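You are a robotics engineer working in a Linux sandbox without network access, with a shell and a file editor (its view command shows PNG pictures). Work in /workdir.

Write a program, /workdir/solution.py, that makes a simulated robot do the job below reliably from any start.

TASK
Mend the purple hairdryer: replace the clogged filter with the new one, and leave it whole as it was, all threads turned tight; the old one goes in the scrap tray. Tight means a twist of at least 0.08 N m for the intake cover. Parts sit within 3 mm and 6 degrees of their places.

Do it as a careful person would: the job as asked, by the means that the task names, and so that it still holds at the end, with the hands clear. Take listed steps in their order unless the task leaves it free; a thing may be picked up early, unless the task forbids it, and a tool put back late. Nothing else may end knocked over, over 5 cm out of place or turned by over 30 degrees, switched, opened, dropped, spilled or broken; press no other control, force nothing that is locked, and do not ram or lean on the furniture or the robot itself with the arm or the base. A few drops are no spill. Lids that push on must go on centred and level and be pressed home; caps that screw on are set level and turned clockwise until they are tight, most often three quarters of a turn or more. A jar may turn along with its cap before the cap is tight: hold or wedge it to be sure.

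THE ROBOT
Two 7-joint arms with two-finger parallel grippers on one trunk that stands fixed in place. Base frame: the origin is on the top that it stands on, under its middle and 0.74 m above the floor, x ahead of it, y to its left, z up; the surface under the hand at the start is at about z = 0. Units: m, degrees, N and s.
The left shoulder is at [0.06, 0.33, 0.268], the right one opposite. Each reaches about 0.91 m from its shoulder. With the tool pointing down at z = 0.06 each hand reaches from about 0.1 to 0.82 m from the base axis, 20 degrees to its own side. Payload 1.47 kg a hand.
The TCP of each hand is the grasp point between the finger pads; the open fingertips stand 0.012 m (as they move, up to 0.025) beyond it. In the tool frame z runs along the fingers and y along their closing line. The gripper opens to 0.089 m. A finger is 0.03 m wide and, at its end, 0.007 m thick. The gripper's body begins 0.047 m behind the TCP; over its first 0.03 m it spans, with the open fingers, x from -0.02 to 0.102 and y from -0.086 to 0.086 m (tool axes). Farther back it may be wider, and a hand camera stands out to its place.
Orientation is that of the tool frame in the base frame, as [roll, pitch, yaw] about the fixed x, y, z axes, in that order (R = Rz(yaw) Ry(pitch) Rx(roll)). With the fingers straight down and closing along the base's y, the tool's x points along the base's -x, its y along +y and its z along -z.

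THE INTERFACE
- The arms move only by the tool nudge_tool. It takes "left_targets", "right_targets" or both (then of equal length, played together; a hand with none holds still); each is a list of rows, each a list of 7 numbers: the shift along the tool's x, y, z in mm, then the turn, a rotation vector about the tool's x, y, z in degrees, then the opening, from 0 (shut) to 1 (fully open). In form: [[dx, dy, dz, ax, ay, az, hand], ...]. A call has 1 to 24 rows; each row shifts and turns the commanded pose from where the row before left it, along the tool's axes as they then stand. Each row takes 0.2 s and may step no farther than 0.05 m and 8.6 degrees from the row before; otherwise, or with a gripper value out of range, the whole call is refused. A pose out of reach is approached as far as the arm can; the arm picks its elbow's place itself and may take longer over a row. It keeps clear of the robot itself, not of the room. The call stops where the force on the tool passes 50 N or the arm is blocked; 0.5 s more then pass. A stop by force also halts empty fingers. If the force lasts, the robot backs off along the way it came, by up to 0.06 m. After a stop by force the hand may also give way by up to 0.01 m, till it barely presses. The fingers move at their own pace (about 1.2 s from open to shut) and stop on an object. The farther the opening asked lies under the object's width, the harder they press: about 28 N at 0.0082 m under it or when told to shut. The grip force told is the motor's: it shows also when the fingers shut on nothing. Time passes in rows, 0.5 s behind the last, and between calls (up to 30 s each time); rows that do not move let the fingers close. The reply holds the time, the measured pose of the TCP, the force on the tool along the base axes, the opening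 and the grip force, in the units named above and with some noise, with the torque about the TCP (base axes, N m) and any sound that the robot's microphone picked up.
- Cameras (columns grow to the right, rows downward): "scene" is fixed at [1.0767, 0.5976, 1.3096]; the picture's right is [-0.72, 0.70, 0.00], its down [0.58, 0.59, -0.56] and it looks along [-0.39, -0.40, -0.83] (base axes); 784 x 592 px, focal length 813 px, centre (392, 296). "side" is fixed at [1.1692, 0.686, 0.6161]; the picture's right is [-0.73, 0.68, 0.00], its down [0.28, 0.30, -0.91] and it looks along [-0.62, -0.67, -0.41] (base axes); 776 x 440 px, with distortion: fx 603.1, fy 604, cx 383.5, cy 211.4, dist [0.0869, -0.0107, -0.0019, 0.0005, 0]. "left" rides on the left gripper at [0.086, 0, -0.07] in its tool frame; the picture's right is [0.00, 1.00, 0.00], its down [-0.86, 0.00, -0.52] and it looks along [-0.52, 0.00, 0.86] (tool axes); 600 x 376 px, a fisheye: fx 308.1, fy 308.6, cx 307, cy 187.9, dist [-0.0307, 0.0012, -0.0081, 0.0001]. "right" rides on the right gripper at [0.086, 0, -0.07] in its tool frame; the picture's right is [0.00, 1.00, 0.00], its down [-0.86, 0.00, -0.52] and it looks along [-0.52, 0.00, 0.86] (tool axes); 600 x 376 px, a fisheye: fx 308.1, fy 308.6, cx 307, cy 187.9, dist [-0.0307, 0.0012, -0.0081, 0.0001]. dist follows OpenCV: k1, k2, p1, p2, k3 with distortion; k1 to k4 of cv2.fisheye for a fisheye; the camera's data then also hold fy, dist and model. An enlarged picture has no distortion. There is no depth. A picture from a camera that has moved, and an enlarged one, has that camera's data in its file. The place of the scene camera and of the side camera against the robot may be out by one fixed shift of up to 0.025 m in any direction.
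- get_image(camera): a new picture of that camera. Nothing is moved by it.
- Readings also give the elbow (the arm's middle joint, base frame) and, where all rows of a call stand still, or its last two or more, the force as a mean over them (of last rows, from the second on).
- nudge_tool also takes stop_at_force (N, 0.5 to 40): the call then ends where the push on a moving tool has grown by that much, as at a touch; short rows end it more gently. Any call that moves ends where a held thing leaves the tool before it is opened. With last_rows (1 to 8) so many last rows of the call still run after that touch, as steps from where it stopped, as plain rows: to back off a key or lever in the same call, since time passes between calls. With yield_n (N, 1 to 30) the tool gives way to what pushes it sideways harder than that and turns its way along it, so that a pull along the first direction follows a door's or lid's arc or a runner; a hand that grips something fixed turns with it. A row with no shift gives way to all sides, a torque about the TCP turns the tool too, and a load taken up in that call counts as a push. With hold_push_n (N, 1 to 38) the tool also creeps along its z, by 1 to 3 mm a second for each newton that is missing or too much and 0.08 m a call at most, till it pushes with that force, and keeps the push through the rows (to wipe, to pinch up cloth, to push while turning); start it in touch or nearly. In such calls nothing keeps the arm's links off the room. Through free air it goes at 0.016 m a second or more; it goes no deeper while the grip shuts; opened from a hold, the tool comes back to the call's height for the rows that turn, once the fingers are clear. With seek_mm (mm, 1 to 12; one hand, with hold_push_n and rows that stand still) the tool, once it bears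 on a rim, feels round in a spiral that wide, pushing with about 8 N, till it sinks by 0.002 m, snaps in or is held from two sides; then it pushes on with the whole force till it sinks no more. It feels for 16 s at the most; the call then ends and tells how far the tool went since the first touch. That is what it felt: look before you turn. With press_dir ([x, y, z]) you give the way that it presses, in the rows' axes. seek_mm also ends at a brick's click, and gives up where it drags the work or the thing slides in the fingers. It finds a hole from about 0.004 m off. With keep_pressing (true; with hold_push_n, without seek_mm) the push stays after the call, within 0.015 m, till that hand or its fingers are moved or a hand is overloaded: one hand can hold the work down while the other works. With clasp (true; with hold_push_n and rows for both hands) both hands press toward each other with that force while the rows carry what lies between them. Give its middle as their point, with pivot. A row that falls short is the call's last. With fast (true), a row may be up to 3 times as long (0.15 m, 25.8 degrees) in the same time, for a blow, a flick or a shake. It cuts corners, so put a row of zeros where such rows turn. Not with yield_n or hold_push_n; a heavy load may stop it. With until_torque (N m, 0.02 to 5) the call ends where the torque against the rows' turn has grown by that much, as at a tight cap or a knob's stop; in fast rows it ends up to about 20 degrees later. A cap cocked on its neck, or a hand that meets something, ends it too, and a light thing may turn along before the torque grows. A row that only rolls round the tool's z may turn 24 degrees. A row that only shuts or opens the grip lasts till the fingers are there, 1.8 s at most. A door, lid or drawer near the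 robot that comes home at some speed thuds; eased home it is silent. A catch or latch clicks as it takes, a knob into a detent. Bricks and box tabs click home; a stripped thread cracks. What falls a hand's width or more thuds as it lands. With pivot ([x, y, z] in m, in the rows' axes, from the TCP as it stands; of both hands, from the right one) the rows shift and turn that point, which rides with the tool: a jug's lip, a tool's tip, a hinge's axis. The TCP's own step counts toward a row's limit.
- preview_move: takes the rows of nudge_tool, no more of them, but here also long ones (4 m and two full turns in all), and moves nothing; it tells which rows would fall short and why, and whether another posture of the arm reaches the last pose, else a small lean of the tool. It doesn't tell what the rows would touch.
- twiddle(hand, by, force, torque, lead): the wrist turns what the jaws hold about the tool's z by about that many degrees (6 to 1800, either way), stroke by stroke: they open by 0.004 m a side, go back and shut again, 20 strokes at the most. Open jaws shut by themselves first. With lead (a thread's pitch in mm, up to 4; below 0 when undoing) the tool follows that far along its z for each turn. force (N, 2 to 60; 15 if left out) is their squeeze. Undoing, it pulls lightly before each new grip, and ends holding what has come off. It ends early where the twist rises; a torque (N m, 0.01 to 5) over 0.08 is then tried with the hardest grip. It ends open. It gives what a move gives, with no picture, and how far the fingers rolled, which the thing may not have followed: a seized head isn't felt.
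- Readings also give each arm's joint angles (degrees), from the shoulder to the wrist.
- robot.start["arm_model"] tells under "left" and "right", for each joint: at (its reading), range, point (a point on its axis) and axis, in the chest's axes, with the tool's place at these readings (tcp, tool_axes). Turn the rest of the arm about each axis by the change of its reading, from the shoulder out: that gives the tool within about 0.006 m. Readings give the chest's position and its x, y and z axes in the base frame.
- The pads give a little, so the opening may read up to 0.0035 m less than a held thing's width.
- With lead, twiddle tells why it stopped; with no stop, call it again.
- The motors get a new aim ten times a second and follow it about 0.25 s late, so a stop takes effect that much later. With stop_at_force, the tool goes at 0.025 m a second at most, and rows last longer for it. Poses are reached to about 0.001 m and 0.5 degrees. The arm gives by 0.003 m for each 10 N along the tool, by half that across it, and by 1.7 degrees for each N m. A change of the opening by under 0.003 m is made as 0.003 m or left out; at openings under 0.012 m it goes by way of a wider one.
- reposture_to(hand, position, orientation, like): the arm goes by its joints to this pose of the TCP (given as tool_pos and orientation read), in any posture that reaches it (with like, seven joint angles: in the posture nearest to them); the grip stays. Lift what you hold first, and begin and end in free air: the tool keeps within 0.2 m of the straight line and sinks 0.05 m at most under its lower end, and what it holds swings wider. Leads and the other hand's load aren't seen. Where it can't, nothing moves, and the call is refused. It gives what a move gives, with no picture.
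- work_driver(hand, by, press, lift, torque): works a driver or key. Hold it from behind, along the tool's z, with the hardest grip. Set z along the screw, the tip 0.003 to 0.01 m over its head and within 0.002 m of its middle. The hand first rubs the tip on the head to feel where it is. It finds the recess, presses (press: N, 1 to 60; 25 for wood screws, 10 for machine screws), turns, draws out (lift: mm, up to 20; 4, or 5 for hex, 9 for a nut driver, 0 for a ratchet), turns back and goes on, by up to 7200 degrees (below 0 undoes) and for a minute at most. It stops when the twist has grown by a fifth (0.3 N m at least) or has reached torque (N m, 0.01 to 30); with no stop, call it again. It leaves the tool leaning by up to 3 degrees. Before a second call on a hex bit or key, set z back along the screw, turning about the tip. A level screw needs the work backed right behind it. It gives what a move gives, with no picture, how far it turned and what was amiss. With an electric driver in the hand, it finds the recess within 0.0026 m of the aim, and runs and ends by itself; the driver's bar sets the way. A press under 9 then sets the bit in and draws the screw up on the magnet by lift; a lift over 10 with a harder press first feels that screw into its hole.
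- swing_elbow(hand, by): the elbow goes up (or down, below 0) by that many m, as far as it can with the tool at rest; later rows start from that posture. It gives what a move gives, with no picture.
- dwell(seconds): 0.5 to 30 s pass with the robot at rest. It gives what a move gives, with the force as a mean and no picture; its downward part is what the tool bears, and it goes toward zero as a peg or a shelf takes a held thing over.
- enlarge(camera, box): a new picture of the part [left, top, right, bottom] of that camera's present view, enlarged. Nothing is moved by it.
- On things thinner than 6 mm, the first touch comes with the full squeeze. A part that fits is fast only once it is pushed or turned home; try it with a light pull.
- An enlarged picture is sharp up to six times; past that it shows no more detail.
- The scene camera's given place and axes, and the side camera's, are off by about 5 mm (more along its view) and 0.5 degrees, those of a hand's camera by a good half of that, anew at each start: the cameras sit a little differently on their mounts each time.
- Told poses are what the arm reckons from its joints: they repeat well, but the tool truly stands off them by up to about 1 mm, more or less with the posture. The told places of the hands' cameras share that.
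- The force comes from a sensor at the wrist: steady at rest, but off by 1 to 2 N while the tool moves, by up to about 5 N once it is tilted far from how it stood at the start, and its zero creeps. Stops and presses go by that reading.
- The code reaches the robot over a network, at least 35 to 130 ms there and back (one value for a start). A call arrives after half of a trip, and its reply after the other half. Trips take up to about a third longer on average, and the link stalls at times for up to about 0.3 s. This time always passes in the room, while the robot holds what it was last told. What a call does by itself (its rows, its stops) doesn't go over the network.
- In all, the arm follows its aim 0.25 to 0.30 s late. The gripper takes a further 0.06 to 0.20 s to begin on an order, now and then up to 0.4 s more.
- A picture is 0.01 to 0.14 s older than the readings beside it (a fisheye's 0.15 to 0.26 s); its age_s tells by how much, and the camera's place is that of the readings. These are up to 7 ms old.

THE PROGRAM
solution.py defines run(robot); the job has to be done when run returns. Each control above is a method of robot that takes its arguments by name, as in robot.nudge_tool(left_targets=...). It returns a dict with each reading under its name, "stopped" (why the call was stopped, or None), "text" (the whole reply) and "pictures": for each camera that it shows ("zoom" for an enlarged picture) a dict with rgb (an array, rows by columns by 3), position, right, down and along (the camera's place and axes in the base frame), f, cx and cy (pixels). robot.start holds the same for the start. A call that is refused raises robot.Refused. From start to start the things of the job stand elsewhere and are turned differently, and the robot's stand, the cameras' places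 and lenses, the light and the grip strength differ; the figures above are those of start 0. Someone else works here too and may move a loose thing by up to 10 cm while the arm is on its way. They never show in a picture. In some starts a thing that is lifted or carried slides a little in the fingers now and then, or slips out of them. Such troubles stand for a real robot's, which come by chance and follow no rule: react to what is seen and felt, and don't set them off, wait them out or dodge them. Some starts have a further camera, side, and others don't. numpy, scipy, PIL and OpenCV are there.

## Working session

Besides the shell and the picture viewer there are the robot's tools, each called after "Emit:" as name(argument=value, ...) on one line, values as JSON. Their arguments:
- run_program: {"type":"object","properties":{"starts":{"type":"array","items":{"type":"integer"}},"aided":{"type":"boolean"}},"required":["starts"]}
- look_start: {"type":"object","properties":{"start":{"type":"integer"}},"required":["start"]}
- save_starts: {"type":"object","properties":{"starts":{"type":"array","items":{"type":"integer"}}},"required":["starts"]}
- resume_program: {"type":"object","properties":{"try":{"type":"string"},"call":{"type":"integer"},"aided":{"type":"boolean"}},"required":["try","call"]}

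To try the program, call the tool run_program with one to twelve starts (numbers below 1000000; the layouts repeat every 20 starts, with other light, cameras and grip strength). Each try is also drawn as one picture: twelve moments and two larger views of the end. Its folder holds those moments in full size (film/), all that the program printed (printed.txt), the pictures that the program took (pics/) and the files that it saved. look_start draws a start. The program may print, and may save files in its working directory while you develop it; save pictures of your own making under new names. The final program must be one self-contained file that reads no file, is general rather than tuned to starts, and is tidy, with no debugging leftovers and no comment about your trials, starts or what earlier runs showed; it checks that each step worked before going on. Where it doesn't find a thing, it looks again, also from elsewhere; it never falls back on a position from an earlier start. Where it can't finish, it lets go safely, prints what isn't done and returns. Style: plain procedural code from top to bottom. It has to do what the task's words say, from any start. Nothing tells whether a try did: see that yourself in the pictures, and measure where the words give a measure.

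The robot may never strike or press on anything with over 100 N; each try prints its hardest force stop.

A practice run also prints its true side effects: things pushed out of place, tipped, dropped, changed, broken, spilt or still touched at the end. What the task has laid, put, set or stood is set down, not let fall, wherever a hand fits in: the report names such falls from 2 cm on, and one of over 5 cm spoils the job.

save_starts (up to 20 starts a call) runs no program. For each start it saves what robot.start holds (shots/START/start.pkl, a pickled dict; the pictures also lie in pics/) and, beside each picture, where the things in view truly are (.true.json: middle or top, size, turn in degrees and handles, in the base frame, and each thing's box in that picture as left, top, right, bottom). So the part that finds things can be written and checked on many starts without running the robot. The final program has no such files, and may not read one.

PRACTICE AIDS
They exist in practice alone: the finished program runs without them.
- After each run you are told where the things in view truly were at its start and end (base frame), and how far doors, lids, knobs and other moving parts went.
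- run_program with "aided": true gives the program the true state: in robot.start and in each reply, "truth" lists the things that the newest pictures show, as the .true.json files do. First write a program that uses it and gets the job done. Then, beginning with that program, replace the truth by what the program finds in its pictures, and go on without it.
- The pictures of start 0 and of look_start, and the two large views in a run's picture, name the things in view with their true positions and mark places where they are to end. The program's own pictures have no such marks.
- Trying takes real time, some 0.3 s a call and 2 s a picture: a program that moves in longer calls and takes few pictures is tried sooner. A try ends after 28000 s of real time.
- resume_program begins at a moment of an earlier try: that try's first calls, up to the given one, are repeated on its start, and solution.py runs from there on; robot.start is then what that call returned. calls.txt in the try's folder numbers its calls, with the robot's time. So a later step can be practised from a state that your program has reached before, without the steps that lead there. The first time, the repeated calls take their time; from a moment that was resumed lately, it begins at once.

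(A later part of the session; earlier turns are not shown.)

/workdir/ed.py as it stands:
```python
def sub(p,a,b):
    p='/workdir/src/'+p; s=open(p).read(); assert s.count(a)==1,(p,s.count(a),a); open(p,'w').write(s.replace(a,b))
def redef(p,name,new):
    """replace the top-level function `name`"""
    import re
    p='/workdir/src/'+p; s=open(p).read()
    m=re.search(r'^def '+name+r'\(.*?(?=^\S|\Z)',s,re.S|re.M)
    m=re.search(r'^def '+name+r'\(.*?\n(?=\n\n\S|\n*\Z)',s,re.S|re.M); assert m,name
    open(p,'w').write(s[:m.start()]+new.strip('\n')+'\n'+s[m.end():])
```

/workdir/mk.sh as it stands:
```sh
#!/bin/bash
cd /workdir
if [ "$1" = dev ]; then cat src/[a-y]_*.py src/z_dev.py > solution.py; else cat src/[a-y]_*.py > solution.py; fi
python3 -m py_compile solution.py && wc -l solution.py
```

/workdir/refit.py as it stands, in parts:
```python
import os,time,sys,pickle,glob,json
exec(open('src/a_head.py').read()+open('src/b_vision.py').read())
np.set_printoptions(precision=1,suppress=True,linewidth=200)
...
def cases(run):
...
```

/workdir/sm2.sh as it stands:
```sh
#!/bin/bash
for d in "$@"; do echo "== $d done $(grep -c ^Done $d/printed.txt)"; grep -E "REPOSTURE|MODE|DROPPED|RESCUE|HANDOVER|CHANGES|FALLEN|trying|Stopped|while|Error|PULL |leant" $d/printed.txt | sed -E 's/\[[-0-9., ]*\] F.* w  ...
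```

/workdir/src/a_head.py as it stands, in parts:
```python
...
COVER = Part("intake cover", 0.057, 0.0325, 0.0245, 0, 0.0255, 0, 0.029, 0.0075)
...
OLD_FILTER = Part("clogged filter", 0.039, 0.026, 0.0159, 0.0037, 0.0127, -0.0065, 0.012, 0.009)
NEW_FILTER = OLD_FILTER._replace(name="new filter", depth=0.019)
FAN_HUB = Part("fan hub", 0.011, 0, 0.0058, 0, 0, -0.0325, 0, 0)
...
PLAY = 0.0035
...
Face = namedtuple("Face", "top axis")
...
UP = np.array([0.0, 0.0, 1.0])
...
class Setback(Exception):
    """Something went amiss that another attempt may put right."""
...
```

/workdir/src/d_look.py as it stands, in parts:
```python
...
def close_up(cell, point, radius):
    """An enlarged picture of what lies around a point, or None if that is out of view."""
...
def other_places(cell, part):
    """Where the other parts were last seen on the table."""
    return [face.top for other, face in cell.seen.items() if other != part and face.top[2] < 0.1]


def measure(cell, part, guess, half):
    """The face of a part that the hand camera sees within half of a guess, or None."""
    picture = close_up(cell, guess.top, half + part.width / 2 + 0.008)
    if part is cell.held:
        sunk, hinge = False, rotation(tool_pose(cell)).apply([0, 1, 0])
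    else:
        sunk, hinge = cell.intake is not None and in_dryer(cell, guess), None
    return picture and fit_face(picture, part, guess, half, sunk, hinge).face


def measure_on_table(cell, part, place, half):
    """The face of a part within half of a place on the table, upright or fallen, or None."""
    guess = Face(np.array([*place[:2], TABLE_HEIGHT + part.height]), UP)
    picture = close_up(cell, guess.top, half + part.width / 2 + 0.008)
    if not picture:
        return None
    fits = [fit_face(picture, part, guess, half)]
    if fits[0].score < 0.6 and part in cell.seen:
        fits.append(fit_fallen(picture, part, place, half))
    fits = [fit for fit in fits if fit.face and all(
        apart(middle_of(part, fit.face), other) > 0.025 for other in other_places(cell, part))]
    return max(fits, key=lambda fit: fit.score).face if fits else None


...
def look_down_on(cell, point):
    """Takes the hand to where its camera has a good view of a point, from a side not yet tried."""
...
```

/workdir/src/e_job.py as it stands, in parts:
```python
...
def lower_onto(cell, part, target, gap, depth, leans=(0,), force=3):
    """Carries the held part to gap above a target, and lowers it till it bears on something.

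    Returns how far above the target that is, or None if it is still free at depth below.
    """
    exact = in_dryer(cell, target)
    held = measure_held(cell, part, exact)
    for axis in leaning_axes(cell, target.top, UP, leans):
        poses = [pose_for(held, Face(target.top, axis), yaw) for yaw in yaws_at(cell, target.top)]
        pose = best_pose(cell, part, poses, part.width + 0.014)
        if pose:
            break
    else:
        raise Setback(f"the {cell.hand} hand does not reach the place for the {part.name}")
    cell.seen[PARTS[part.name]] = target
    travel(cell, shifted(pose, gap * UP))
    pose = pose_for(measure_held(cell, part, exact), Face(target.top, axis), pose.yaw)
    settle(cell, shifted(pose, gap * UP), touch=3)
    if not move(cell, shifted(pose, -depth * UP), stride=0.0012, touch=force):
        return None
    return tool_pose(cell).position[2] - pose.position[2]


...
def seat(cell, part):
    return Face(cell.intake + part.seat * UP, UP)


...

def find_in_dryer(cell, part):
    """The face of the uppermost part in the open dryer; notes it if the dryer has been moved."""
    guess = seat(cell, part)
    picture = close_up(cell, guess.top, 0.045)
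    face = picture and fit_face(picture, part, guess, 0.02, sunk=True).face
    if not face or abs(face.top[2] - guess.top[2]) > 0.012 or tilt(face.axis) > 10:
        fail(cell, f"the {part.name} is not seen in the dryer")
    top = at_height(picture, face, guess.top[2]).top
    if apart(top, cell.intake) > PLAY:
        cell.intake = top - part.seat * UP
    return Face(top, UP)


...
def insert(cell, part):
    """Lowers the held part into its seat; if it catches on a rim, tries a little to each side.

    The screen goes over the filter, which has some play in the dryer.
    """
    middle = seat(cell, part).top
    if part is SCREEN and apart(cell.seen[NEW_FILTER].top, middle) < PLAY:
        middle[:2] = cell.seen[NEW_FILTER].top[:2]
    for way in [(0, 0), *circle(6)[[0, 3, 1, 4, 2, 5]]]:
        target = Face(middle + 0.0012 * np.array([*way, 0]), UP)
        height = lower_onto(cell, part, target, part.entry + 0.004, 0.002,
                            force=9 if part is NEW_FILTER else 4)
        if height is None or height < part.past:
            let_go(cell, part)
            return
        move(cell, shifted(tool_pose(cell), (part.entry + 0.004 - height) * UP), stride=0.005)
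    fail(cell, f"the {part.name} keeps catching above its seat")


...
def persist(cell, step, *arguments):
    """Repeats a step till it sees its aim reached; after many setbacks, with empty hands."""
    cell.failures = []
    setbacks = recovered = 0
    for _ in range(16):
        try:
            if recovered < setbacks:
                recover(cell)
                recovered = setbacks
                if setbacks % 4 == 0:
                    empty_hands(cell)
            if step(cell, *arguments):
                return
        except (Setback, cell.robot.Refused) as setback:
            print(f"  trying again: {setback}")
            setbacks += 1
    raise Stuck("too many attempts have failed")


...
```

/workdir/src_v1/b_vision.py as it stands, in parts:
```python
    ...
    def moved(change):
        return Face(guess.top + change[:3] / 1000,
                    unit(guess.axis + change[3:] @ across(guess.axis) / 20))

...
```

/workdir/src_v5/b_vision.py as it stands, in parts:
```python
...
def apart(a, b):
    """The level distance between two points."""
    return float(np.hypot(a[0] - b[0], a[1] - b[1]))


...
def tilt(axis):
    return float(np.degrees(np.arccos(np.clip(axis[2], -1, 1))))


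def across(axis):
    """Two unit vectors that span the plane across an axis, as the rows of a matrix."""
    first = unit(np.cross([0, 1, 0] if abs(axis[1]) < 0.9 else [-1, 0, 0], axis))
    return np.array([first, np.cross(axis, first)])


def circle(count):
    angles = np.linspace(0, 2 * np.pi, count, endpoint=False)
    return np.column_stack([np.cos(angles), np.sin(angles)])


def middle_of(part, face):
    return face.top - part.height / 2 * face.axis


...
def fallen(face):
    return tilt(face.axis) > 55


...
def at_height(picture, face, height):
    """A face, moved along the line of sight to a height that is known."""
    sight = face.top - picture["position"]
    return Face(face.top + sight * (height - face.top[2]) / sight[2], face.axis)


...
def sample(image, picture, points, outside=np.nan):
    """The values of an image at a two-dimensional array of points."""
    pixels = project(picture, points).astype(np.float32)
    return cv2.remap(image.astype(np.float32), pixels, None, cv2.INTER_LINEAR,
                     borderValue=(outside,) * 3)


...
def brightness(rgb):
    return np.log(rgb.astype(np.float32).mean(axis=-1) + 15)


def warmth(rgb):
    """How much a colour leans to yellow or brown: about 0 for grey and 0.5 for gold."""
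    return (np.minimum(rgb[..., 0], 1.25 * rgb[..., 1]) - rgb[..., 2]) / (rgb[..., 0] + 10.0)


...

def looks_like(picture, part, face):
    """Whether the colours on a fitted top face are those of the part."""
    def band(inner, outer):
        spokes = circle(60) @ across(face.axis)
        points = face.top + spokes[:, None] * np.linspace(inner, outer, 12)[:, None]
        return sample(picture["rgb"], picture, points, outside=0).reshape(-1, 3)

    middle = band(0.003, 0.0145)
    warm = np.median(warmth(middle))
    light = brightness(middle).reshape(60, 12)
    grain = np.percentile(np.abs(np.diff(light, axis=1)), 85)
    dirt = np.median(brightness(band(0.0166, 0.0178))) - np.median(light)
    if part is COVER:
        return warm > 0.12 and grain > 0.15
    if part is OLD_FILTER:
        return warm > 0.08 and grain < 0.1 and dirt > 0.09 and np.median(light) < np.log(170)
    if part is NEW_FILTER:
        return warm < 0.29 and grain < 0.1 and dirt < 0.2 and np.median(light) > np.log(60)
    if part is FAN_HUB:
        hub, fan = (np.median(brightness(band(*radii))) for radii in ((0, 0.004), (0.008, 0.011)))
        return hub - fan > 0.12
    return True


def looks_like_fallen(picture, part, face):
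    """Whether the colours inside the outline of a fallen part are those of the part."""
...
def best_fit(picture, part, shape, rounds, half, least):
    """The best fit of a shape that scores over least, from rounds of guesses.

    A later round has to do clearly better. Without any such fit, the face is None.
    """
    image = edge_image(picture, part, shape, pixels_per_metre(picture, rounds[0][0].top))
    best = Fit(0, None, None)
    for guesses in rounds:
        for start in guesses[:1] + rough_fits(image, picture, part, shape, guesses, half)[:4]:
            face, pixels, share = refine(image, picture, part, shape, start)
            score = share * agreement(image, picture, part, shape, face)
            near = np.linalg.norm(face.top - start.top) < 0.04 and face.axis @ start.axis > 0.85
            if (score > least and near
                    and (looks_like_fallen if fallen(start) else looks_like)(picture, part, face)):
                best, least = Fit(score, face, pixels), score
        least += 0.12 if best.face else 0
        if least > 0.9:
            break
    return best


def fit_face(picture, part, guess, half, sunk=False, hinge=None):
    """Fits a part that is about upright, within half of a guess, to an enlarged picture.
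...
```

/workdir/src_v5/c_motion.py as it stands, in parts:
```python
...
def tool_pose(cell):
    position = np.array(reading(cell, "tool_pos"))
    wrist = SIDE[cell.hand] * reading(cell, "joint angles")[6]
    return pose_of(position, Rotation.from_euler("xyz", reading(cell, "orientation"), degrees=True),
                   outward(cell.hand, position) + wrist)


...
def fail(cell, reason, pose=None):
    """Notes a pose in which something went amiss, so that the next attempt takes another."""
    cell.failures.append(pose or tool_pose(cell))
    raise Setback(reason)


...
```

```bash
cd /workdir && cp -r src src_v6 && cat > p1.py <<'EOF'
from ed import *
sub('b_vision.py','''    dirt = np.median(brightness(band(0.0166, 0.0178))) - np.median(light)
''','''    rim = brightness(band(0.0166, 0.0178))
    dirt = np.median(rim) - np.median(light)
''')
sub('b_vision.py','''        return warm < 0.29 and grain < 0.1 and dirt < 0.2 and np.median(light) > np.log(60)
''','''        whole_rim = dirt > -0.4 and np.percentile(light, 10) - np.percentile(rim, 10) < 0.52
        return (warm < 0.29 and grain < 0.1 and dirt < 0.2 and np.median(light) > np.log(60)
                and whole_rim)
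''')
redef('e_job.py','find_in_dryer','''
def see_in_dryer(cell, part):
    """The middle of the top of the uppermost part in the open dryer."""
    guess = seat(cell, part)
    picture = close_up(cell, guess.top, 0.045)
    face = picture and fit_face(picture, part, guess, 0.02, sunk=True).face
    if not face or abs(face.top[2] - guess.top[2]) > 0.012 or tilt(face.axis) > 10:
        fail(cell, f"the {part.name} is not seen in the dryer")
    return at_height(picture, face, guess.top[2]).top


def find_in_dryer(cell, part):
    """The face of the uppermost part in the dryer; notes it if two views show the dryer moved."""
    top = see_in_dryer(cell, part)
    if apart(top, cell.intake) > PLAY:
        cell.failures.append(tool_pose(cell))
        look_down_on(cell, top)
        first, top = top, see_in_dryer(cell, part)
        if apart(top, cell.intake) > PLAY:
            if apart(top, first) > 0.002:
                fail(cell, "the views into the dryer do not agree")
            cell.intake = top - part.seat * UP
    return Face(top, UP)
''')
sub('e_job.py','''    for way in [(0, 0), *circle(6)[[0, 3, 1, 4, 2, 5]]]:
''','''    ways = circle(12)[[0, 6, 2, 8, 4, 10, 1, 7, 3, 9, 5, 11]]
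    for way in [(0, 0), *ways[:6], *2 * ways[6:]]:
''')
sub('e_job.py','''    else:
        raise Setback(f"the {cell.hand} hand does not reach the place''','''    else:
        cell.failures = []
        raise Setback(f"the {cell.hand} hand does not reach the place''')
sub('d_look.py','''def measure(cell, part, guess, half):''','''def vacant(cell, part, place):
    """Whether a part could be at a place on the table: not the dryer's, nor another part's."""
    return ((cell.intake is None or apart(place, cell.intake) > 0.045)
            and all(apart(place, other) > 0.025 for other in other_places(cell, part)))


def measure(cell, part, guess, half):''')
sub('d_look.py','''    fits = [fit for fit in fits if fit.face and all(
        apart(middle_of(part, fit.face), other) > 0.025 for other in other_places(cell, part))]
''','''    fits = [fit for fit in fits if fit.face and vacant(cell, part, middle_of(part, fit.face))]
''')
EOF
python p1.py && ./mk.sh dev && awk 'length>100' src/[a-y]*.py; python refit.py "new filter" runs/053_start172 2>&1 | cut -c1-150 | head -30
```

```text
1858 solution.py
053 077 new filter  d=0.32 [693.3  80.1  35.5] tilt 0.2 n 205 q 0.46 err [-0.7  1.1  1.5] truetilt 0 0.7s
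053 285 new filter  d=0.31 [693.7  79.7  35.8] tilt 0.6 n 185 q 0.40 err [-0.3  0.7  1.8] truetilt 0 0.7s
053 289 new filter  d=0.14 [694.   79.3  33.6] tilt 0.6 n 241 q 0.54 err [-0.   0.3 -0.4] truetilt 0 0.6s
053 293 new filter  d=0.11 [694.3  79.2  33.5] tilt 0.4 n 248 q 0.56 err [ 0.3  0.2 -0.5] truetilt 0 0.5s
053 308 new filter  d=0.11 [552.   64.4 292.8] tilt 0.7 n 243 q 0.48 err [-0.   0.4 -1.2] truetilt 0 0.7s
053 311 new filter  d=0.11 [552.4  63.4 197.9] tilt 0.3 n 255 q 0.51 err [ 0.4 -0.6 -0.1] truetilt 0 0.7s
053 326 new filter sunk d=0.19 [552.5  63.7 188.6] tilt 0.6 n 156 q 0.46 err [-0.5 -0.3  0.6] truetilt 0 0.6s
053 329 new filter sunk d=0.14 [552.7  63.6 188.1] tilt 0.4 n 186 q 0.50 err [-0.3 -0.4  0.1] truetilt 0 0.6s
053 335 new filter sunk d=0.14 [551.2  64.2 179.5] tilt 3.8 n 118 q 0.22 err [-1.8  1.2 -2.5] truetilt 0 0.6s
053 355 new filter sunk d=0.20 [560.2  59.6 192.3] tilt 8.5 n 138 q 0.37 err [ 7.2 -3.4 10.3] truetilt 0 0.7s
```

```bash
cd /workdir && ONLY="335 355" python refit.py "new filter" runs/053_start172 2>&1 | cut -c1-150 | head; python - <<'EOF'
import cv2
m=cv2.imread('/workdir/m.png'); cv2.imwrite('/workdir/m.png', cv2.resize(m[:,:800],None,fx=1.4,fy=1.4))
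EOF
```

```text
053 335 new filter sunk d=0.14 [551.2  64.2 179.5] tilt 3.8 n 118 q 0.22 err [-1.8  1.2 -2.5] truetilt 0 0.6s
053 355 new filter sunk d=0.20 [560.2  59.6 192.3] tilt 8.5 n 138 q 0.37 err [ 7.2 -3.4 10.3] truetilt 0 0.7s
```

View /workdir/m.png

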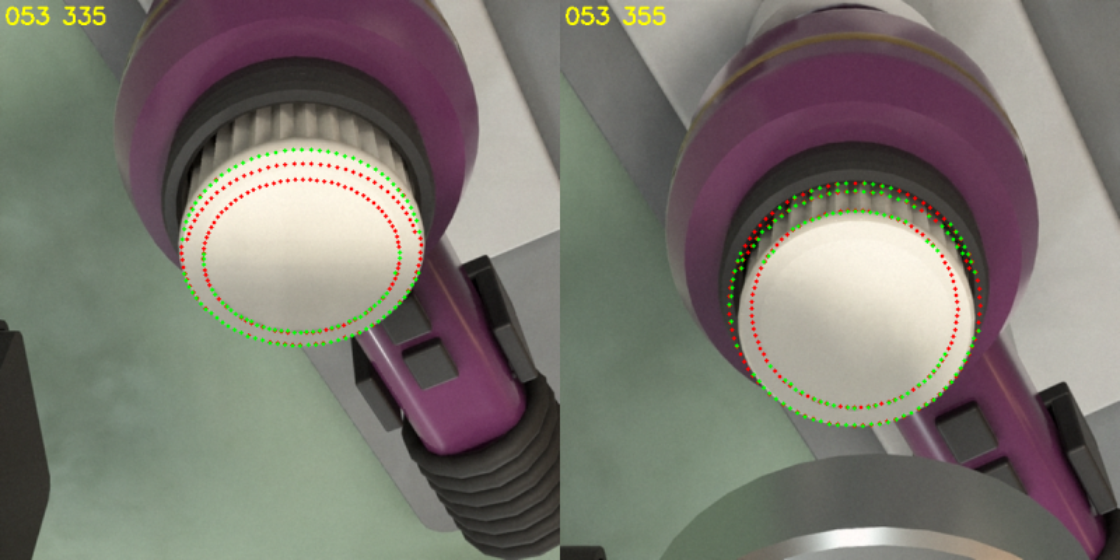

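```bash
cd /workdir && cat > p1.py <<'EOF'
from ed import *
redef('b_vision.py','looks_like','''
def band_colours(picture, face, inner, outer):
    """The colours on a face between two radii, along each of 60 spokes."""
    spokes = circle(60) @ across(face.axis)
    points = face.top + spokes[:, None] * np.linspace(inner, outer, 12)[:, None]
    return sample(picture["rgb"], picture, points, outside=0)


def looks_like(picture, part, shape, face):
    """Whether the colours on a fitted top face are those of the part."""
    middle = band_colours(picture, face, 0.003, 0.0145)
    warm, light = np.median(warmth(middle)), brightness(middle)
    rim = brightness(band_colours(picture, face, 0.0166, 0.0178))
    grain = np.percentile(np.abs(np.diff(light, axis=1)), 85)
    dirt = np.median(rim) - np.median(light)
    if part is COVER:
        return warm > 0.12 and grain > 0.15
    if part is OLD_FILTER:
        return warm > 0.08 and grain < 0.1 and dirt > 0.09 and np.median(light) < np.log(170)
    if part is NEW_FILTER:
        spills = shape == "head" and np.percentile(light, 10) - np.percentile(rim, 10) > 0.33
        return (warm < 0.29 and grain < 0.1 and -0.4 < dirt < 0.2 and not spills
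                and np.median(light) > np.log(60))
    if part is FAN_HUB:
        hub, fan = (np.median(brightness(band_colours(picture, face, *radii)))
                    for radii in ((0, 0.004), (0.008, 0.011)))
        return hub - fan > 0.12
    return True
''')
sub('b_vision.py','''            if (score > least and near
                    and (looks_like_fallen if fallen(start) else looks_like)(picture, part, face)):
''','''            if score > least and near and (looks_like_fallen(picture, part, face) if fallen(start)
                                           else looks_like(picture, part, shape, face)):
''')
EOF
python p1.py && ./mk.sh dev && awk 'length>100' src/[a-y]*.py; ONLY="335 355" python refit.py "new filter" runs/053_start172 2>&1 | cut -c1-150 | head
cat > t13.py <<'EOF'
from refit import *
from multiprocessing import Pool
def job(run):
    out=[]
    for f,p,part,guess,half,sunk,old,tr,T in cases(run):
        if part is not NEW_FILTER or not sunk or not tr: continue
        q,face,px=fit_face(p,part,guess,half,sunk,p['hinge'])
        t=np.array([*tr['centre'][:2],tr['foot_top_z'][1]])
        e=lambda fc: None if not fc else apart(at_height(p,fc,t[2]).top,t)
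        out.append((f,e(old),e(face),q))
    return out
if __name__=='__main__':
    cv2.setNumThreads(1)
    R=sum(Pool(os.cpu_count()).map(job,sys.argv[1:]),[])
    print(len(R))
    for k in (1,2):
        v=[r[k] for r in R]; w=np.array([x for x in v if x is not None])
        print('none',v.count(None),'>3mm',(w>.003).sum(),'>2mm',(w>.002).sum(),np.percentile(w,[50,90])*1000)
    for r in R:
        if r[2] is None or r[2]>.0025: print(r)
EOF
nproc; time python t13.py runs/05[0-3]_start*
```

```text
1860 solution.py
053 335 new filter sunk d=0.14 [551.2  64.2 179.5] tilt 3.8 n 118 q 0.22 err [-1.8  1.2 -2.5] truetilt 0 0.6s
053 355 new filter sunk d=0.20 [556.4  61.  185.3] tilt 11.4 n 125 q 0.30 err [ 3.4 -2.   3.3] truetilt 0 0.7s
2
185
none 1 >3mm 7 >2mm 23 [1.2 2.2]
none 3 >3mm 0 >2mm 16 [1.1 1.9]
('runs/050_start132/pics/335_zoom', 0.007940354227331536, None, 0)
('runs/050_start142/pics/337_zoom', None, None, 0)
('runs/051_start150/pics/249_zoom', 0.002652184094698681, 0.002652184094698681, 0.23533084747913072)
('runs/053_start170/pics/240_zoom', 0.010746614775915903, None, 0)
real	1m17.014s
user	2m25.404s
sys	0m3.101s
```

Emit:
run_program(starts=[172,177,178,179,180,181,182,183,184,185,186,187], aided=true)

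```text
start 172: the program ran to its end; ended at 510 s after 319 calls; force stops 0; side effects: none; picture: runs/054_start172/film.png
truly, at the start (base frame, m): new filter middle [0.694, 0.079, 0.021], turned 180.0 degrees; intake cover middle [0.553, 0.064, 0.173], turned 180.0 degrees; scrap top [0.158, 0.167, 0.004], turned 161.0 degrees; purple hairdryer middle [0.492, 0.064, 0.093], turned 180.0 degrees; dryer holder middle [0.509, 0.064, 0.07], turned 180.0 degrees; dryer service board middle [0.584, -0.031, 0.004], turned 180.0 degrees; scrap tray middle [0.158, 0.167, 0.012], turned 161.0 degrees
truly, at the end (base frame, m): new filter middle [0.554, 0.064, 0.169], turned 174.0 degrees; intake cover middle [0.553, 0.064, 0.173], turned 17.0 degrees; clogged filter middle [0.157, 0.166, 0.017], turned -139.0 degrees; scrap top [0.158, 0.167, 0.004], turned 161.0 degrees
truly, parts that move: pink mailer left front ear turns from 90 (shut) to 0 (open) degrees: -0 at the start, -0 to -0 on the way, -0 at the end; pink mailer front wall turns from 90 (shut) to 0 (open) degrees: 0 at the start, 0 to 0 on the way, 0 at the end; pink mailer right front ear turns from 90 (shut) to 0 (open) degrees: -0 at the start, -0 to -0 on the way, -0 at the end

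start 177: the program ran to its end; ended at 583 s after 399 calls; force stops 0; side effects: none; picture: runs/054_start177/film.png
truly, at the start (base frame, m): new filter middle [0.694, 0.079, 0.021], turned 180.0 degrees; intake cover middle [0.553, 0.064, 0.173], turned 180.0 degrees; scrap top [0.16, 0.165, 0.004], turned -157.0 degrees; purple hairdryer middle [0.491, 0.064, 0.093], turned 180.0 degrees; dryer holder middle [0.509, 0.064, 0.07], turned -180.0 degrees; dryer service board middle [0.584, -0.031, 0.004], turned -180.0 degrees; scrap tray middle [0.16, 0.165, 0.012], turned -157.0 degrees
truly, at the end (base frame, m): new filter middle [0.554, 0.064, 0.169], turned -105.0 degrees; lint screen middle [0.553, 0.065, 0.178], turned -174.0 degrees; intake cover middle [0.553, 0.065, 0.173], turned -57.0 degrees; clogged filter middle [0.162, 0.166, 0.017], turned -121.0 degrees; scrap top [0.16, 0.165, 0.004], turned -157.0 degrees

start 178: the program ran to its end; ended at 484 s after 298 calls; force stops 0; side effects: none; picture: runs/054_start178/film.png
truly, at the start (base frame, m): new filter middle [0.694, 0.079, 0.021], turned 180.0 degrees; intake cover middle [0.553, 0.064, 0.173], turned 180.0 degrees; scrap top [0.172, 0.156, 0.004], turned 174.0 degrees; purple hairdryer middle [0.491, 0.064, 0.093], turned 180.0 degrees; dryer holder middle [0.509, 0.064, 0.07], turned -180.0 degrees; scrap tray middle [0.172, 0.156, 0.012], turned 174.0 degrees; dryer service board middle [0.584, -0.031, 0.004], turned -180.0 degrees
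truly, at the end (base frame, m): new filter middle [0.553, 0.064, 0.169], turned 173.0 degrees; lint screen middle [0.553, 0.064, 0.178], turned 166.0 degrees; intake cover middle [0.553, 0.064, 0.173], turned 179.0 degrees; clogged filter middle [0.171, 0.156, 0.017], turned -141.0 degrees; scrap top [0.172, 0.156, 0.004], turned 174.0 degrees

start 179: the program ran to its end; ended at 478 s after 313 calls; force stops 0; side effects: none; picture: runs/054_start179/film.png
truly, at the start (base frame, m): new filter middle [0.694, 0.079, 0.021], turned 180.0 degrees; intake cover middle [0.553, 0.064, 0.173], turned 180.0 degrees; scrap top [0.141, 0.121, 0.004], turned -159.0 degrees; purple hairdryer middle [0.492, 0.064, 0.093], turned 180.0 degrees
truly, at the end (base frame, m): new filter middle [0.553, 0.064, 0.169], turned 173.0 degrees; lint screen middle [0.552, 0.064, 0.178], turned 72.0 degrees; intake cover middle [0.553, 0.064, 0.173], turned 157.0 degrees; clogged filter middle [0.142, 0.12, 0.017], turned 144.0 degrees; scrap top [0.141, 0.121, 0.004], turned -159.0 degrees

start 180: the program ran to its end; ended at 534 s after 347 calls; force stops 0; side effects: none; picture: runs/054_start180/film.png
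truly, at the start (base frame, m): new filter middle [0.694, 0.079, 0.021], turned 180.0 degrees; intake cover middle [0.553, 0.064, 0.173], turned 180.0 degrees; scrap top [0.149, 0.096, 0.004], turned 154.0 degrees; purple hairdryer middle [0.492, 0.064, 0.093], turned 180.0 degrees; dryer holder middle [0.509, 0.064, 0.07], turned 180.0 degrees
truly, at the end (base frame, m): new filter middle [0.554, 0.064, 0.169], turned 168.0 degrees; lint screen middle [0.553, 0.064, 0.178], turned 87.0 degrees; intake cover middle [0.553, 0.064, 0.173], turned 168.0 degrees; clogged filter middle [0.151, 0.096, 0.017], turned 141.0 degrees; scrap top [0.149, 0.096, 0.004], turned 154.0 degrees

start 181: the program ran to its end; ended at 485 s after 321 calls; force stops 0; side effects: none; picture: runs/054_start181/film.png
truly, at the start (base frame, m): new filter middle [0.694, 0.079, 0.021], turned 180.0 degrees; intake cover middle [0.553, 0.064, 0.173], turned 180.0 degrees; scrap top [0.179, 0.1, 0.004], turned 171.0 degrees; purple hairdryer middle [0.491, 0.064, 0.093], turned 180.0 degrees; scrap tray middle [0.179, 0.1, 0.012], turned 171.0 degrees; dryer holder middle [0.509, 0.064, 0.07], turned -180.0 degrees
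truly, at the end (base frame, m): new filter middle [0.553, 0.063, 0.169], turned 172.0 degrees; lint screen middle [0.553, 0.063, 0.178], turned 167.0 degrees; intake cover middle [0.553, 0.064, 0.173], turned -172.0 degrees; clogged filter middle [0.177, 0.1, 0.017], turned 141.0 degrees; scrap top [0.179, 0.1, 0.004], turned 171.0 degrees

start 182: the program ran to its end; ended at 554 s after 380 calls; force stops 0; side effects: none; picture: runs/054_start182/film.png
truly, at the start (base frame, m): new filter middle [0.476, -0.223, 0.021], turned 135.0 degrees; intake cover middle [0.366, -0.133, 0.173], turned 135.0 degrees; scrap top [0.076, 0.161, 0.004], turned 139.0 degrees; purple hairdryer middle [0.322, -0.09, 0.093], turned 135.0 degrees; dryer holder middle [0.335, -0.102, 0.07], turned 135.0 degrees; dryer leaflet middle [0.29, -0.572, 0.133], turned 135.0 degrees; dryer service board middle [0.321, -0.223, 0.004], turned 135.0 degrees
truly, at the end (base frame, m): new filter middle [0.367, -0.133, 0.169], turned 154.0 degrees; lint screen middle [0.367, -0.133, 0.178], turned 91.0 degrees; intake cover middle [0.366, -0.133, 0.173], turned 76.0 degrees; clogged filter middle [0.074, 0.161, 0.017], turned 175.0 degrees; scrap top [0.076, 0.161, 0.004], turned 139.0 degrees; dryer leaflet middle [0.29, -0.572, 0.133], turned 135.0 degrees

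start 183: the program ran to its end; ended at 526 s after 312 calls; force stops 0; side effects: none; picture: runs/054_start183/film.png
truly, at the start (base frame, m): new filter middle [0.694, 0.079, 0.021], turned 180.0 degrees; intake cover middle [0.553, 0.064, 0.173], turned 180.0 degrees; scrap top [0.153, 0.134, 0.004], turned -149.0 degrees; purple hairdryer middle [0.492, 0.064, 0.093], turned 180.0 degrees; dryer holder middle [0.509, 0.064, 0.07], turned 180.0 degrees
truly, at the end (base frame, m): new filter middle [0.553, 0.064, 0.169], turned 174.0 degrees; lint screen middle [0.552, 0.064, 0.178], turned -179.0 degrees; intake cover middle [0.553, 0.065, 0.173], turned 157.0 degrees; clogged filter middle [0.154, 0.134, 0.017], turned 144.0 degrees; scrap top [0.153, 0.134, 0.004], turned -149.0 degrees

start 184: the program ran to its end; ended at 476 s after 303 calls; force stops 0; side effects: none; picture: runs/054_start184/film.png
truly, at the start (base frame, m): new filter middle [0.511, -0.187, 0.021], turned 135.0 degrees; intake cover middle [0.401, -0.098, 0.173], turned 135.0 degrees; scrap top [0.087, 0.121, 0.004], turned 118.0 degrees; purple hairdryer middle [0.358, -0.055, 0.093], turned 135.0 degrees; dryer holder middle [0.37, -0.067, 0.07], turned 135.0 degrees; dryer leaflet middle [0.326, -0.537, 0.133], turned 135.0 degrees; dryer service board middle [0.356, -0.187, 0.004], turned 135.0 degrees
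truly, at the end (base frame, m): new filter middle [0.402, -0.098, 0.169], turned 152.0 degrees; intake cover middle [0.401, -0.098, 0.173], turned -161.0 degrees; clogged filter middle [0.085, 0.119, 0.017], turned 113.0 degrees; scrap top [0.087, 0.121, 0.004], turned 118.0 degrees; dryer leaflet middle [0.326, -0.537, 0.133], turned 135.0 degrees

start 185: the program ran to its end; ended at 522 s after 321 calls; force stops 0; side effects: none; picture: runs/054_start185/film.png
truly, at the start (base frame, m): new filter middle [0.694, 0.079, 0.021], turned 180.0 degrees; intake cover middle [0.553, 0.064, 0.173], turned 180.0 degrees; scrap top [0.158, 0.095, 0.004], turned 144.0 degrees; purple hairdryer middle [0.491, 0.064, 0.093], turned 180.0 degrees; dryer holder middle [0.509, 0.064, 0.07], turned -180.0 degrees; dryer service board middle [0.584, -0.031, 0.004], turned -180.0 degrees
truly, at the end (base frame, m): new filter middle [0.553, 0.064, 0.169], turned 170.0 degrees; lint screen middle [0.553, 0.063, 0.178], turned 154.0 degrees; intake cover middle [0.553, 0.064, 0.173], turned -178.0 degrees; clogged filter middle [0.156, 0.094, 0.017], turned 141.0 degrees; scrap top [0.158, 0.095, 0.004], turned 144.0 degrees

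start 186: the program ran to its end; ended at 484 s after 305 calls; force stops 0; side effects: none; picture: runs/054_start186/film.png
truly, at the start (base frame, m): new filter middle [0.547, -0.223, 0.021], turned 135.0 degrees; intake cover middle [0.436, -0.133, 0.173], turned 135.0 degrees; scrap top [0.099, 0.122, 0.004], turned 162.0 degrees; purple hairdryer middle [0.393, -0.09, 0.093], turned 135.0 degrees; dryer holder middle [0.405, -0.102, 0.07], turned 135.0 degrees; dryer service board middle [0.391, -0.223, 0.004], turned 135.0 degrees; scrap tray middle [0.099, 0.122, 0.012], turned 162.0 degrees
truly, at the end (base frame, m): new filter middle [0.437, -0.132, 0.169], turned 76.0 degrees; intake cover middle [0.437, -0.133, 0.173], turned -88.0 degrees; clogged filter middle [0.098, 0.121, 0.017], turned 133.0 degrees; scrap top [0.099, 0.122, 0.004], turned 162.0 degrees; dryer leaflet middle [0.396, -0.609, 0.133], turned 135.0 degrees

start 187: the program ran to its end; ended at 573 s after 353 calls; force stops 0; side effects: none; picture: runs/054_start187/film.png
truly, at the start (base frame, m): new filter middle [0.511, -0.258, 0.021], turned 135.0 degrees; intake cover middle [0.401, -0.169, 0.173], turned 135.0 degrees; scrap top [0.161, 0.142, 0.004], turned 157.0 degrees; purple hairdryer middle [0.358, -0.125, 0.093], turned 135.0 degrees; dryer service board middle [0.356, -0.258, 0.004], turned 135.0 degrees; dryer holder middle [0.37, -0.138, 0.07], turned 135.0 degrees; dryer leaflet middle [0.32, -0.613, 0.133], turned 135.0 degrees; scrap tray middle [0.161, 0.142, 0.012], turned 157.0 degrees
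truly, at the end (base frame, m): new filter middle [0.401, -0.168, 0.169], turned 152.0 degrees; lint screen middle [0.402, -0.168, 0.178], turned 119.0 degrees; intake cover middle [0.401, -0.168, 0.173], turned 166.0 degrees; clogged filter middle [0.161, 0.142, 0.017], turned -170.0 degrees; scrap top [0.161, 0.142, 0.004], turned 157.0 degrees; dryer leaflet middle [0.32, -0.613, 0.133], turned 135.0 degrees; purple hairdryer middle [0.357, -0.125, 0.093], turned 136.0 degrees
```

```bash
cd /workdir && ./sm2.sh runs/054_start*; grep -h -c "rose to the torque" runs/054_start*/printed.txt | tr '\n' ' '
```

```text
== runs/054_start172 done 8
== runs/054_start177 done 8
 1   trying again: the left hand was stopped: stopped in row 11 (left hand): the held thing left the tool; the commanded pose is
 1     CHANGES 220 [[700, 64], [728, 16], [208, 148], [524, -108], [72, -228], [664, -116], [424, -56], [480, -24]]
== runs/054_start178 done 8
== runs/054_start179 done 8
== runs/054_start180 done 8
 1   trying again: the lint screen is no longer seen where it was
 1     CHANGES 254 [[704, 76], [336, 80], [204, 108], [500, -64], [440, -116], [92, -204], [248, -136], [148, 408]]
== runs/054_start181 done 8
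== runs/054_start182 done 8
 1     PULL APART 133
 1   trying again: the fingers do not hold the clogged filter
 1     CHANGES 185 [[352, 96], [120, -360], [312, -284], [88, -180], [64, -372], [376, -332], [388, -244], [408, -380]]
== runs/054_start183 done 8
== runs/054_start184 done 8
== runs/054_start185 done 8
 1   trying again: the new filter is no longer seen where it was
 1     CHANGES 192 [[744, 128], [692, 92], [560, 268], [52, -216], [188, 124], [448, -36], [500, -24], [184, -8]]
== runs/054_start186 done 8
 1   trying again: the fan hub is not seen in the dryer
== runs/054_start187 done 8
 1     PULL APART 127
1 1 1 1 1 1 1 1 1 1 1 1 
```

```bash
cd /workdir && cp -r src src_v7 && ./mk.sh && grep -n -i -E "truth|open\(|pickle|debug|start [0-9]|trial|TODO" solution.py; python -m pyflakes solution.py 2>&1 | head; python -c "import ast;ast.parse(open('solution.py').read())"; tail -5 solution.py; md5sum solution.py
```

```text
1776 solution.py
550:    trials = [(body, on_side)] + [(shape, on_head) for shape in {part, body} if not part.collar]
552:               for shape, guesses in trials), key=lambda fit: fit.score)
python3.13: No module named pyflakes
            print(f"Stopped, because {trouble}.")
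            give_up(cell)
            print("Not done: " + "; ".join(entry[0] for entry in steps[number:]))
            return
        print(f"Done: {name}")
e8e1838bb28fe8c336a5006a0d269038  solution.py
```

Emit:
run_program(starts=[200,201,202,203,204,205,206,207,208,209,210,211])

```text
start 200: the program ran to its end; ended at 499 s after 300 calls; force stops 0; side effects: none; picture: runs/055_start200/film.png
truly, at the start (base frame, m): new filter middle [0.694, 0.079, 0.021], turned 180.0 degrees; intake cover middle [0.553, 0.064, 0.173], turned 180.0 degrees; scrap top [0.149, 0.096, 0.004], turned 154.0 degrees; purple hairdryer middle [0.491, 0.064, 0.093], turned 180.0 degrees; scrap tray middle [0.149, 0.096, 0.012], turned 154.0 degrees; dryer holder middle [0.509, 0.064, 0.07], turned -180.0 degrees
truly, at the end (base frame, m): new filter middle [0.553, 0.064, 0.169], turned 173.0 degrees; lint screen middle [0.552, 0.064, 0.178], turned 61.0 degrees; intake cover middle [0.553, 0.065, 0.173], turned 171.0 degrees; clogged filter middle [0.151, 0.096, 0.017], turned 140.0 degrees; scrap top [0.149, 0.096, 0.004], turned 154.0 degrees
Done: find the dryer, the new filter and the tray
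Done: unscrew the intake cover
Done: lift off the lint screen
Done: lay the clogged filter in the scrap tray
Done: put in the new filter
Done: put back the lint screen
Done: screw the intake cover on tight
Done: take the hands clear

start 201: the program ran to its end; ended at 504 s after 314 calls; force stops 0; side effects: none; picture: runs/055_start201/film.png
truly, at the start (base frame, m): new filter middle [0.694, 0.079, 0.021], turned 180.0 degrees; intake cover middle [0.553, 0.064, 0.173], turned 180.0 degrees; scrap top [0.179, 0.1, 0.004], turned 171.0 degrees; purple hairdryer middle [0.492, 0.064, 0.093], turned 180.0 degrees
truly, at the end (base frame, m): new filter middle [0.554, 0.064, 0.169], turned 165.0 degrees; lint screen middle [0.553, 0.065, 0.178], turned 74.0 degrees; intake cover middle [0.553, 0.064, 0.173], turned 153.0 degrees; clogged filter middle [0.18, 0.1, 0.017], turned 147.0 degrees; scrap top [0.179, 0.1, 0.004], turned 171.0 degrees
Done: find the dryer, the new filter and the tray
Done: unscrew the intake cover
Done: lift off the lint screen
Done: lay the clogged filter in the scrap tray
Done: put in the new filter
Done: put back the lint screen
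Done: screw the intake cover on tight
Done: take the hands clear

start 202: the program ran to its end; ended at 474 s after 306 calls; force stops 0; side effects: none; picture: runs/055_start202/film.png
truly, at the start (base frame, m): new filter middle [0.476, -0.223, 0.021], turned 135.0 degrees; intake cover middle [0.366, -0.133, 0.173], turned 135.0 degrees; scrap top [0.076, 0.161, 0.004], turned 139.0 degrees; purple hairdryer middle [0.322, -0.09, 0.093], turned 135.0 degrees; dryer holder middle [0.335, -0.102, 0.07], turned 135.0 degrees; dryer service board middle [0.321, -0.223, 0.004], turned 135.0 degrees
truly, at the end (base frame, m): new filter middle [0.367, -0.133, 0.169], turned 155.0 degrees; intake cover middle [0.366, -0.133, 0.173], turned -114.0 degrees; clogged filter middle [0.073, 0.161, 0.017], turned 86.0 degrees; scrap top [0.076, 0.161, 0.004], turned 139.0 degrees; dryer leaflet middle [0.29, -0.572, 0.133], turned 135.0 degrees
Done: find the dryer, the new filter and the tray
Done: unscrew the intake cover
Done: lift off the lint screen
Done: lay the clogged filter in the scrap tray
Done: put in the new filter
Done: put back the lint screen
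Done: screw the intake cover on tight
Done: take the hands clear

start 203: the program ran to its end; ended at 632 s after 401 calls; force stops 0; side effects: none; picture: runs/055_start203/film.png
truly, at the start (base frame, m): new filter middle [0.694, 0.079, 0.021], turned 180.0 degrees; intake cover middle [0.553, 0.064, 0.173], turned 180.0 degrees; scrap top [0.153, 0.134, 0.004], turned -149.0 degrees; purple hairdryer middle [0.492, 0.064, 0.093], turned 180.0 degrees; dryer holder middle [0.509, 0.064, 0.07], turned 180.0 degrees
truly, at the end (base frame, m): new filter middle [0.553, 0.064, 0.169], turned 174.0 degrees; lint screen middle [0.553, 0.064, 0.178], turned -173.0 degrees; intake cover middle [0.553, 0.065, 0.173], turned 134.0 degrees; clogged filter middle [0.153, 0.134, 0.017], turned 151.0 degrees; scrap top [0.153, 0.134, 0.004], turned -149.0 degrees
Done: find the dryer, the new filter and the tray
Done: unscrew the intake cover
Done: lift off the lint screen
Done: lay the clogged filter in the scrap tray
Done: put in the new filter
  trying again: the lint screen is no longer seen where it was
Done: put back the lint screen
Done: screw the intake cover on tight
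Done: take the hands clear

start 204: the program ran to its end; ended at 465 s after 305 calls; force stops 0; side effects: none; picture: runs/055_start204/film.png
truly, at the start (base frame, m): new filter middle [0.511, -0.187, 0.021], turned 135.0 degrees; intake cover middle [0.401, -0.098, 0.173], turned 135.0 degrees; scrap top [0.087, 0.121, 0.004], turned 118.0 degrees; purple hairdryer middle [0.358, -0.055, 0.093], turned 135.0 degrees; dryer service board middle [0.356, -0.187, 0.004], turned 135.0 degrees; dryer holder middle [0.37, -0.067, 0.07], turned 135.0 degrees; dryer leaflet middle [0.326, -0.537, 0.133], turned 135.0 degrees
truly, at the end (base frame, m): new filter middle [0.402, -0.097, 0.169], turned -149.0 degrees; intake cover middle [0.401, -0.098, 0.173], turned 167.0 degrees; clogged filter middle [0.085, 0.12, 0.017], turned 128.0 degrees; scrap top [0.087, 0.121, 0.004], turned 118.0 degrees; dryer leaflet middle [0.326, -0.537, 0.133], turned 135.0 degrees
Done: find the dryer, the new filter and the tray
Done: unscrew the intake cover
Done: lift off the lint screen
Done: lay the clogged filter in the scrap tray
  trying again: the fan hub is not seen in the dryer
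Done: put in the new filter
Done: put back the lint screen
Done: screw the intake cover on tight
Done: take the hands clear

start 205: the program ran to its end; ended at 489 s after 328 calls; force stops 0; side effects: none; picture: runs/055_start205/film.png
truly, at the start (base frame, m): new filter middle [0.694, 0.079, 0.021], turned 180.0 degrees; intake cover middle [0.553, 0.064, 0.173], turned 180.0 degrees; scrap top [0.158, 0.095, 0.004], turned 144.0 degrees; purple hairdryer middle [0.492, 0.064, 0.093], turned 180.0 degrees; dryer holder middle [0.509, 0.064, 0.07], turned 180.0 degrees; scrap tray middle [0.158, 0.095, 0.012], turned 144.0 degrees
truly, at the end (base frame, m): new filter middle [0.553, 0.064, 0.169], turned 173.0 degrees; intake cover middle [0.553, 0.064, 0.173], turned -177.0 degrees; clogged filter middle [0.158, 0.093, 0.017], turned 141.0 degrees; scrap top [0.158, 0.095, 0.004], turned 144.0 degrees
Done: find the dryer, the new filter and the tray
Done: unscrew the intake cover
Done: lift off the lint screen
Done: lay the clogged filter in the scrap tray
Done: put in the new filter
Done: put back the lint screen
Done: screw the intake cover on tight
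Done: take the hands clear

start 206: the program ran to its end; ended at 509 s after 322 calls; force stops 0; side effects: none; picture: runs/055_start206/film.png
truly, at the start (base frame, m): new filter middle [0.547, -0.223, 0.021], turned 135.0 degrees; intake cover middle [0.436, -0.133, 0.173], turned 135.0 degrees; scrap top [0.099, 0.122, 0.004], turned 162.0 degrees; purple hairdryer middle [0.393, -0.09, 0.093], turned 135.0 degrees; dryer holder middle [0.405, -0.102, 0.07], turned 135.0 degrees; dryer service board middle [0.391, -0.223, 0.004], turned 135.0 degrees
truly, at the end (base frame, m): new filter middle [0.437, -0.133, 0.169], turned -150.0 degrees; intake cover middle [0.437, -0.133, 0.173], turned -159.0 degrees; clogged filter middle [0.096, 0.12, 0.017], turned 127.0 degrees; scrap top [0.099, 0.122, 0.004], turned 162.0 degrees; dryer leaflet middle [0.396, -0.609, 0.133], turned 135.0 degrees
Done: find the dryer, the new filter and the tray
Done: unscrew the intake cover
Done: lift off the lint screen
Done: lay the clogged filter in the scrap tray
  trying again: the fan hub is not seen in the dryer
Done: put in the new filter
Done: put back the lint screen
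Done: screw the intake cover on tight
Done: take the hands clear

start 207: the program ran to its end; ended at 537 s after 334 calls; force stops 0; side effects: none; picture: runs/055_start207/film.png
truly, at the start (base frame, m): new filter middle [0.511, -0.258, 0.021], turned 135.0 degrees; intake cover middle [0.401, -0.169, 0.173], turned 135.0 degrees; scrap top [0.161, 0.142, 0.004], turned 157.0 degrees; purple hairdryer middle [0.358, -0.125, 0.093], turned 135.0 degrees; dryer holder middle [0.37, -0.138, 0.07], turned 135.0 degrees; dryer service board middle [0.356, -0.258, 0.004], turned 135.0 degrees; dryer leaflet middle [0.32, -0.613, 0.133], turned 135.0 degrees; scrap tray middle [0.161, 0.142, 0.012], turned 157.0 degrees
truly, at the end (base frame, m): new filter middle [0.401, -0.168, 0.169], turned 162.0 degrees; lint screen middle [0.401, -0.167, 0.178], turned 136.0 degrees; intake cover middle [0.401, -0.168, 0.173], turned 156.0 degrees; clogged filter middle [0.16, 0.142, 0.017], turned -178.0 degrees; scrap top [0.161, 0.142, 0.004], turned 157.0 degrees; dryer leaflet middle [0.32, -0.613, 0.133], turned 135.0 degrees; purple hairdryer middle [0.357, -0.125, 0.093], turned 136.0 degrees
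Done: find the dryer, the new filter and the tray
Done: unscrew the intake cover
Done: lift off the lint screen
Done: lay the clogged filter in the scrap tray
  trying again: the new filter is no longer seen where it was
Done: put in the new filter
Done: put back the lint screen
Done: screw the intake cover on tight
Done: take the hands clear

start 208: the program ran to its end; ended at 506 s after 313 calls; force stops 0; side effects: none; picture: runs/055_start208/film.png
truly, at the start (base frame, m): new filter middle [0.694, 0.079, 0.021], turned 180.0 degrees; intake cover middle [0.553, 0.064, 0.173], turned 180.0 degrees; scrap top [0.158, -0.005, 0.004], turned -153.0 degrees; purple hairdryer middle [0.492, 0.064, 0.093], turned 180.0 degrees; dryer holder middle [0.509, 0.064, 0.07], turned 180.0 degrees
truly, at the end (base frame, m): new filter middle [0.553, 0.064, 0.169], turned 173.0 degrees; lint screen middle [0.553, 0.064, 0.178], turned 50.0 degrees; intake cover middle [0.553, 0.064, 0.173], turned 169.0 degrees; clogged filter middle [0.158, -0.004, 0.017], turned 136.0 degrees; scrap top [0.158, -0.005, 0.004], turned -153.0 degrees
Done: find the dryer, the new filter and the tray
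Done: unscrew the intake cover
Done: lift off the lint screen
Done: lay the clogged filter in the scrap tray
Done: put in the new filter
Done: put back the lint screen
Done: screw the intake cover on tight
Done: take the hands clear

start 209: the program ran to its end; ended at 478 s after 308 calls; force stops 0; side effects: none; picture: runs/055_start209/film.png
truly, at the start (base frame, m): new filter middle [0.476, -0.223, 0.021], turned 135.0 degrees; intake cover middle [0.366, -0.133, 0.173], turned 135.0 degrees; scrap top [0.064, 0.14, 0.004], turned 119.0 degrees; purple hairdryer middle [0.322, -0.09, 0.093], turned 135.0 degrees; dryer holder middle [0.335, -0.102, 0.07], turned 135.0 degrees; dryer leaflet middle [0.287, -0.58, 0.133], turned 135.0 degrees; dryer service board middle [0.321, -0.223, 0.004], turned 135.0 degrees
truly, at the end (base frame, m): new filter middle [0.366, -0.132, 0.169], turned 154.0 degrees; intake cover middle [0.366, -0.133, 0.173], turned -87.0 degrees; clogged filter middle [0.063, 0.139, 0.017], turned 86.0 degrees; scrap top [0.064, 0.14, 0.004], turned 119.0 degrees; dryer leaflet middle [0.287, -0.58, 0.133], turned 135.0 degrees
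Done: find the dryer, the new filter and the tray
Done: unscrew the intake cover
Done: lift off the lint screen
Done: lay the clogged filter in the scrap tray
Done: put in the new filter
Done: put back the lint screen
Done: screw the intake cover on tight
Done: take the hands clear

start 210: the program ran to its end; ended at 474 s after 295 calls; force stops 0; side effects: none; picture: runs/055_start210/film.png
truly, at the start (base frame, m): new filter middle [0.694, 0.079, 0.021], turned 180.0 degrees; intake cover middle [0.553, 0.064, 0.173], turned 180.0 degrees; scrap top [0.172, 0.136, 0.004], turned -176.0 degrees; purple hairdryer middle [0.492, 0.064, 0.093], turned 180.0 degrees; dryer holder middle [0.509, 0.064, 0.07], turned 180.0 degrees; dryer service board middle [0.584, -0.031, 0.004], turned 180.0 degrees
truly, at the end (base frame, m): new filter middle [0.553, 0.064, 0.169], turned 172.0 degrees; lint screen middle [0.553, 0.064, 0.178], turned 55.0 degrees; intake cover middle [0.553, 0.064, 0.173], turned 164.0 degrees; clogged filter middle [0.174, 0.137, 0.017], turned 150.0 degrees; scrap top [0.172, 0.136, 0.004], turned -176.0 degrees
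Done: find the dryer, the new filter and the tray
Done: unscrew the intake cover
Done: lift off the lint screen
Done: lay the clogged filter in the scrap tray
Done: put in the new filter
Done: put back the lint screen
Done: screw the intake cover on tight
Done: take the hands clear

start 211: the program ran to its end; ended at 575 s after 363 calls; force stops 0; side effects: none; picture: runs/055_start211/film.png
truly, at the start (base frame, m): new filter middle [0.694, 0.079, 0.021], turned 180.0 degrees; intake cover middle [0.553, 0.064, 0.173], turned 180.0 degrees; scrap top [0.155, -0.004, 0.004], turned -164.0 degrees; purple hairdryer middle [0.491, 0.064, 0.093], turned 180.0 degrees; dryer holder middle [0.509, 0.064, 0.07], turned -180.0 degrees
truly, at the end (base frame, m): new filter middle [0.553, 0.064, 0.169], turned 171.0 degrees; lint screen middle [0.553, 0.064, 0.178], turned 37.0 degrees; intake cover middle [0.553, 0.065, 0.173], turned 172.0 degrees; clogged filter middle [0.155, -0.005, 0.017], turned 134.0 degrees; scrap top [0.155, -0.004, 0.004], turned -164.0 degrees
Done: find the dryer, the new filter and the tray
Done: unscrew the intake cover
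  trying again: the fingers do not hold the clogged filter
Done: lift off the lint screen
Done: lay the clogged filter in the scrap tray
  trying again: the left hand was stopped: stopped in row 9 (left hand): the held thing left the tool; the commanded pose is now the measured one
  trying again: the left hand was stopped: stopped in row 11 (left hand): the held thing left the tool; the commanded pose is now the measured one
Done: put in the new filter
Done: put back the lint screen
Done: screw the intake cover on tight
Done: take the hands clear
```

```bash
cd /workdir && ls runs/055_start211 runs/055_start211/film; grep -n -i -E "twiddle" runs/055_start211/calls.txt | cut -c1-260; grep -n -i -E "left the tool|thud|heard" runs/055_start211/calls.txt | cut -c1-300; head -3 runs/055_start211/calls.txt | cut -c1-200
```

```text
runs/055_start211:
calls.txt
film
film.png
pics
printed.txt
solution.py

runs/055_start211/film:
00_0s.png
01_16s.png
02_35s.png
03_65s.png
04_89s.png
05_155s.png
06_188s.png
07_236s.png
08_294s.png
09_369s.png
10_435s.png
11_575s.png
83:83 154.7 s twiddle
352:352 558.0 s twiddle
1 5.4 s nudge_tool
2 7.0 s nudge_tool
3 7.9 s swing_elbow
```

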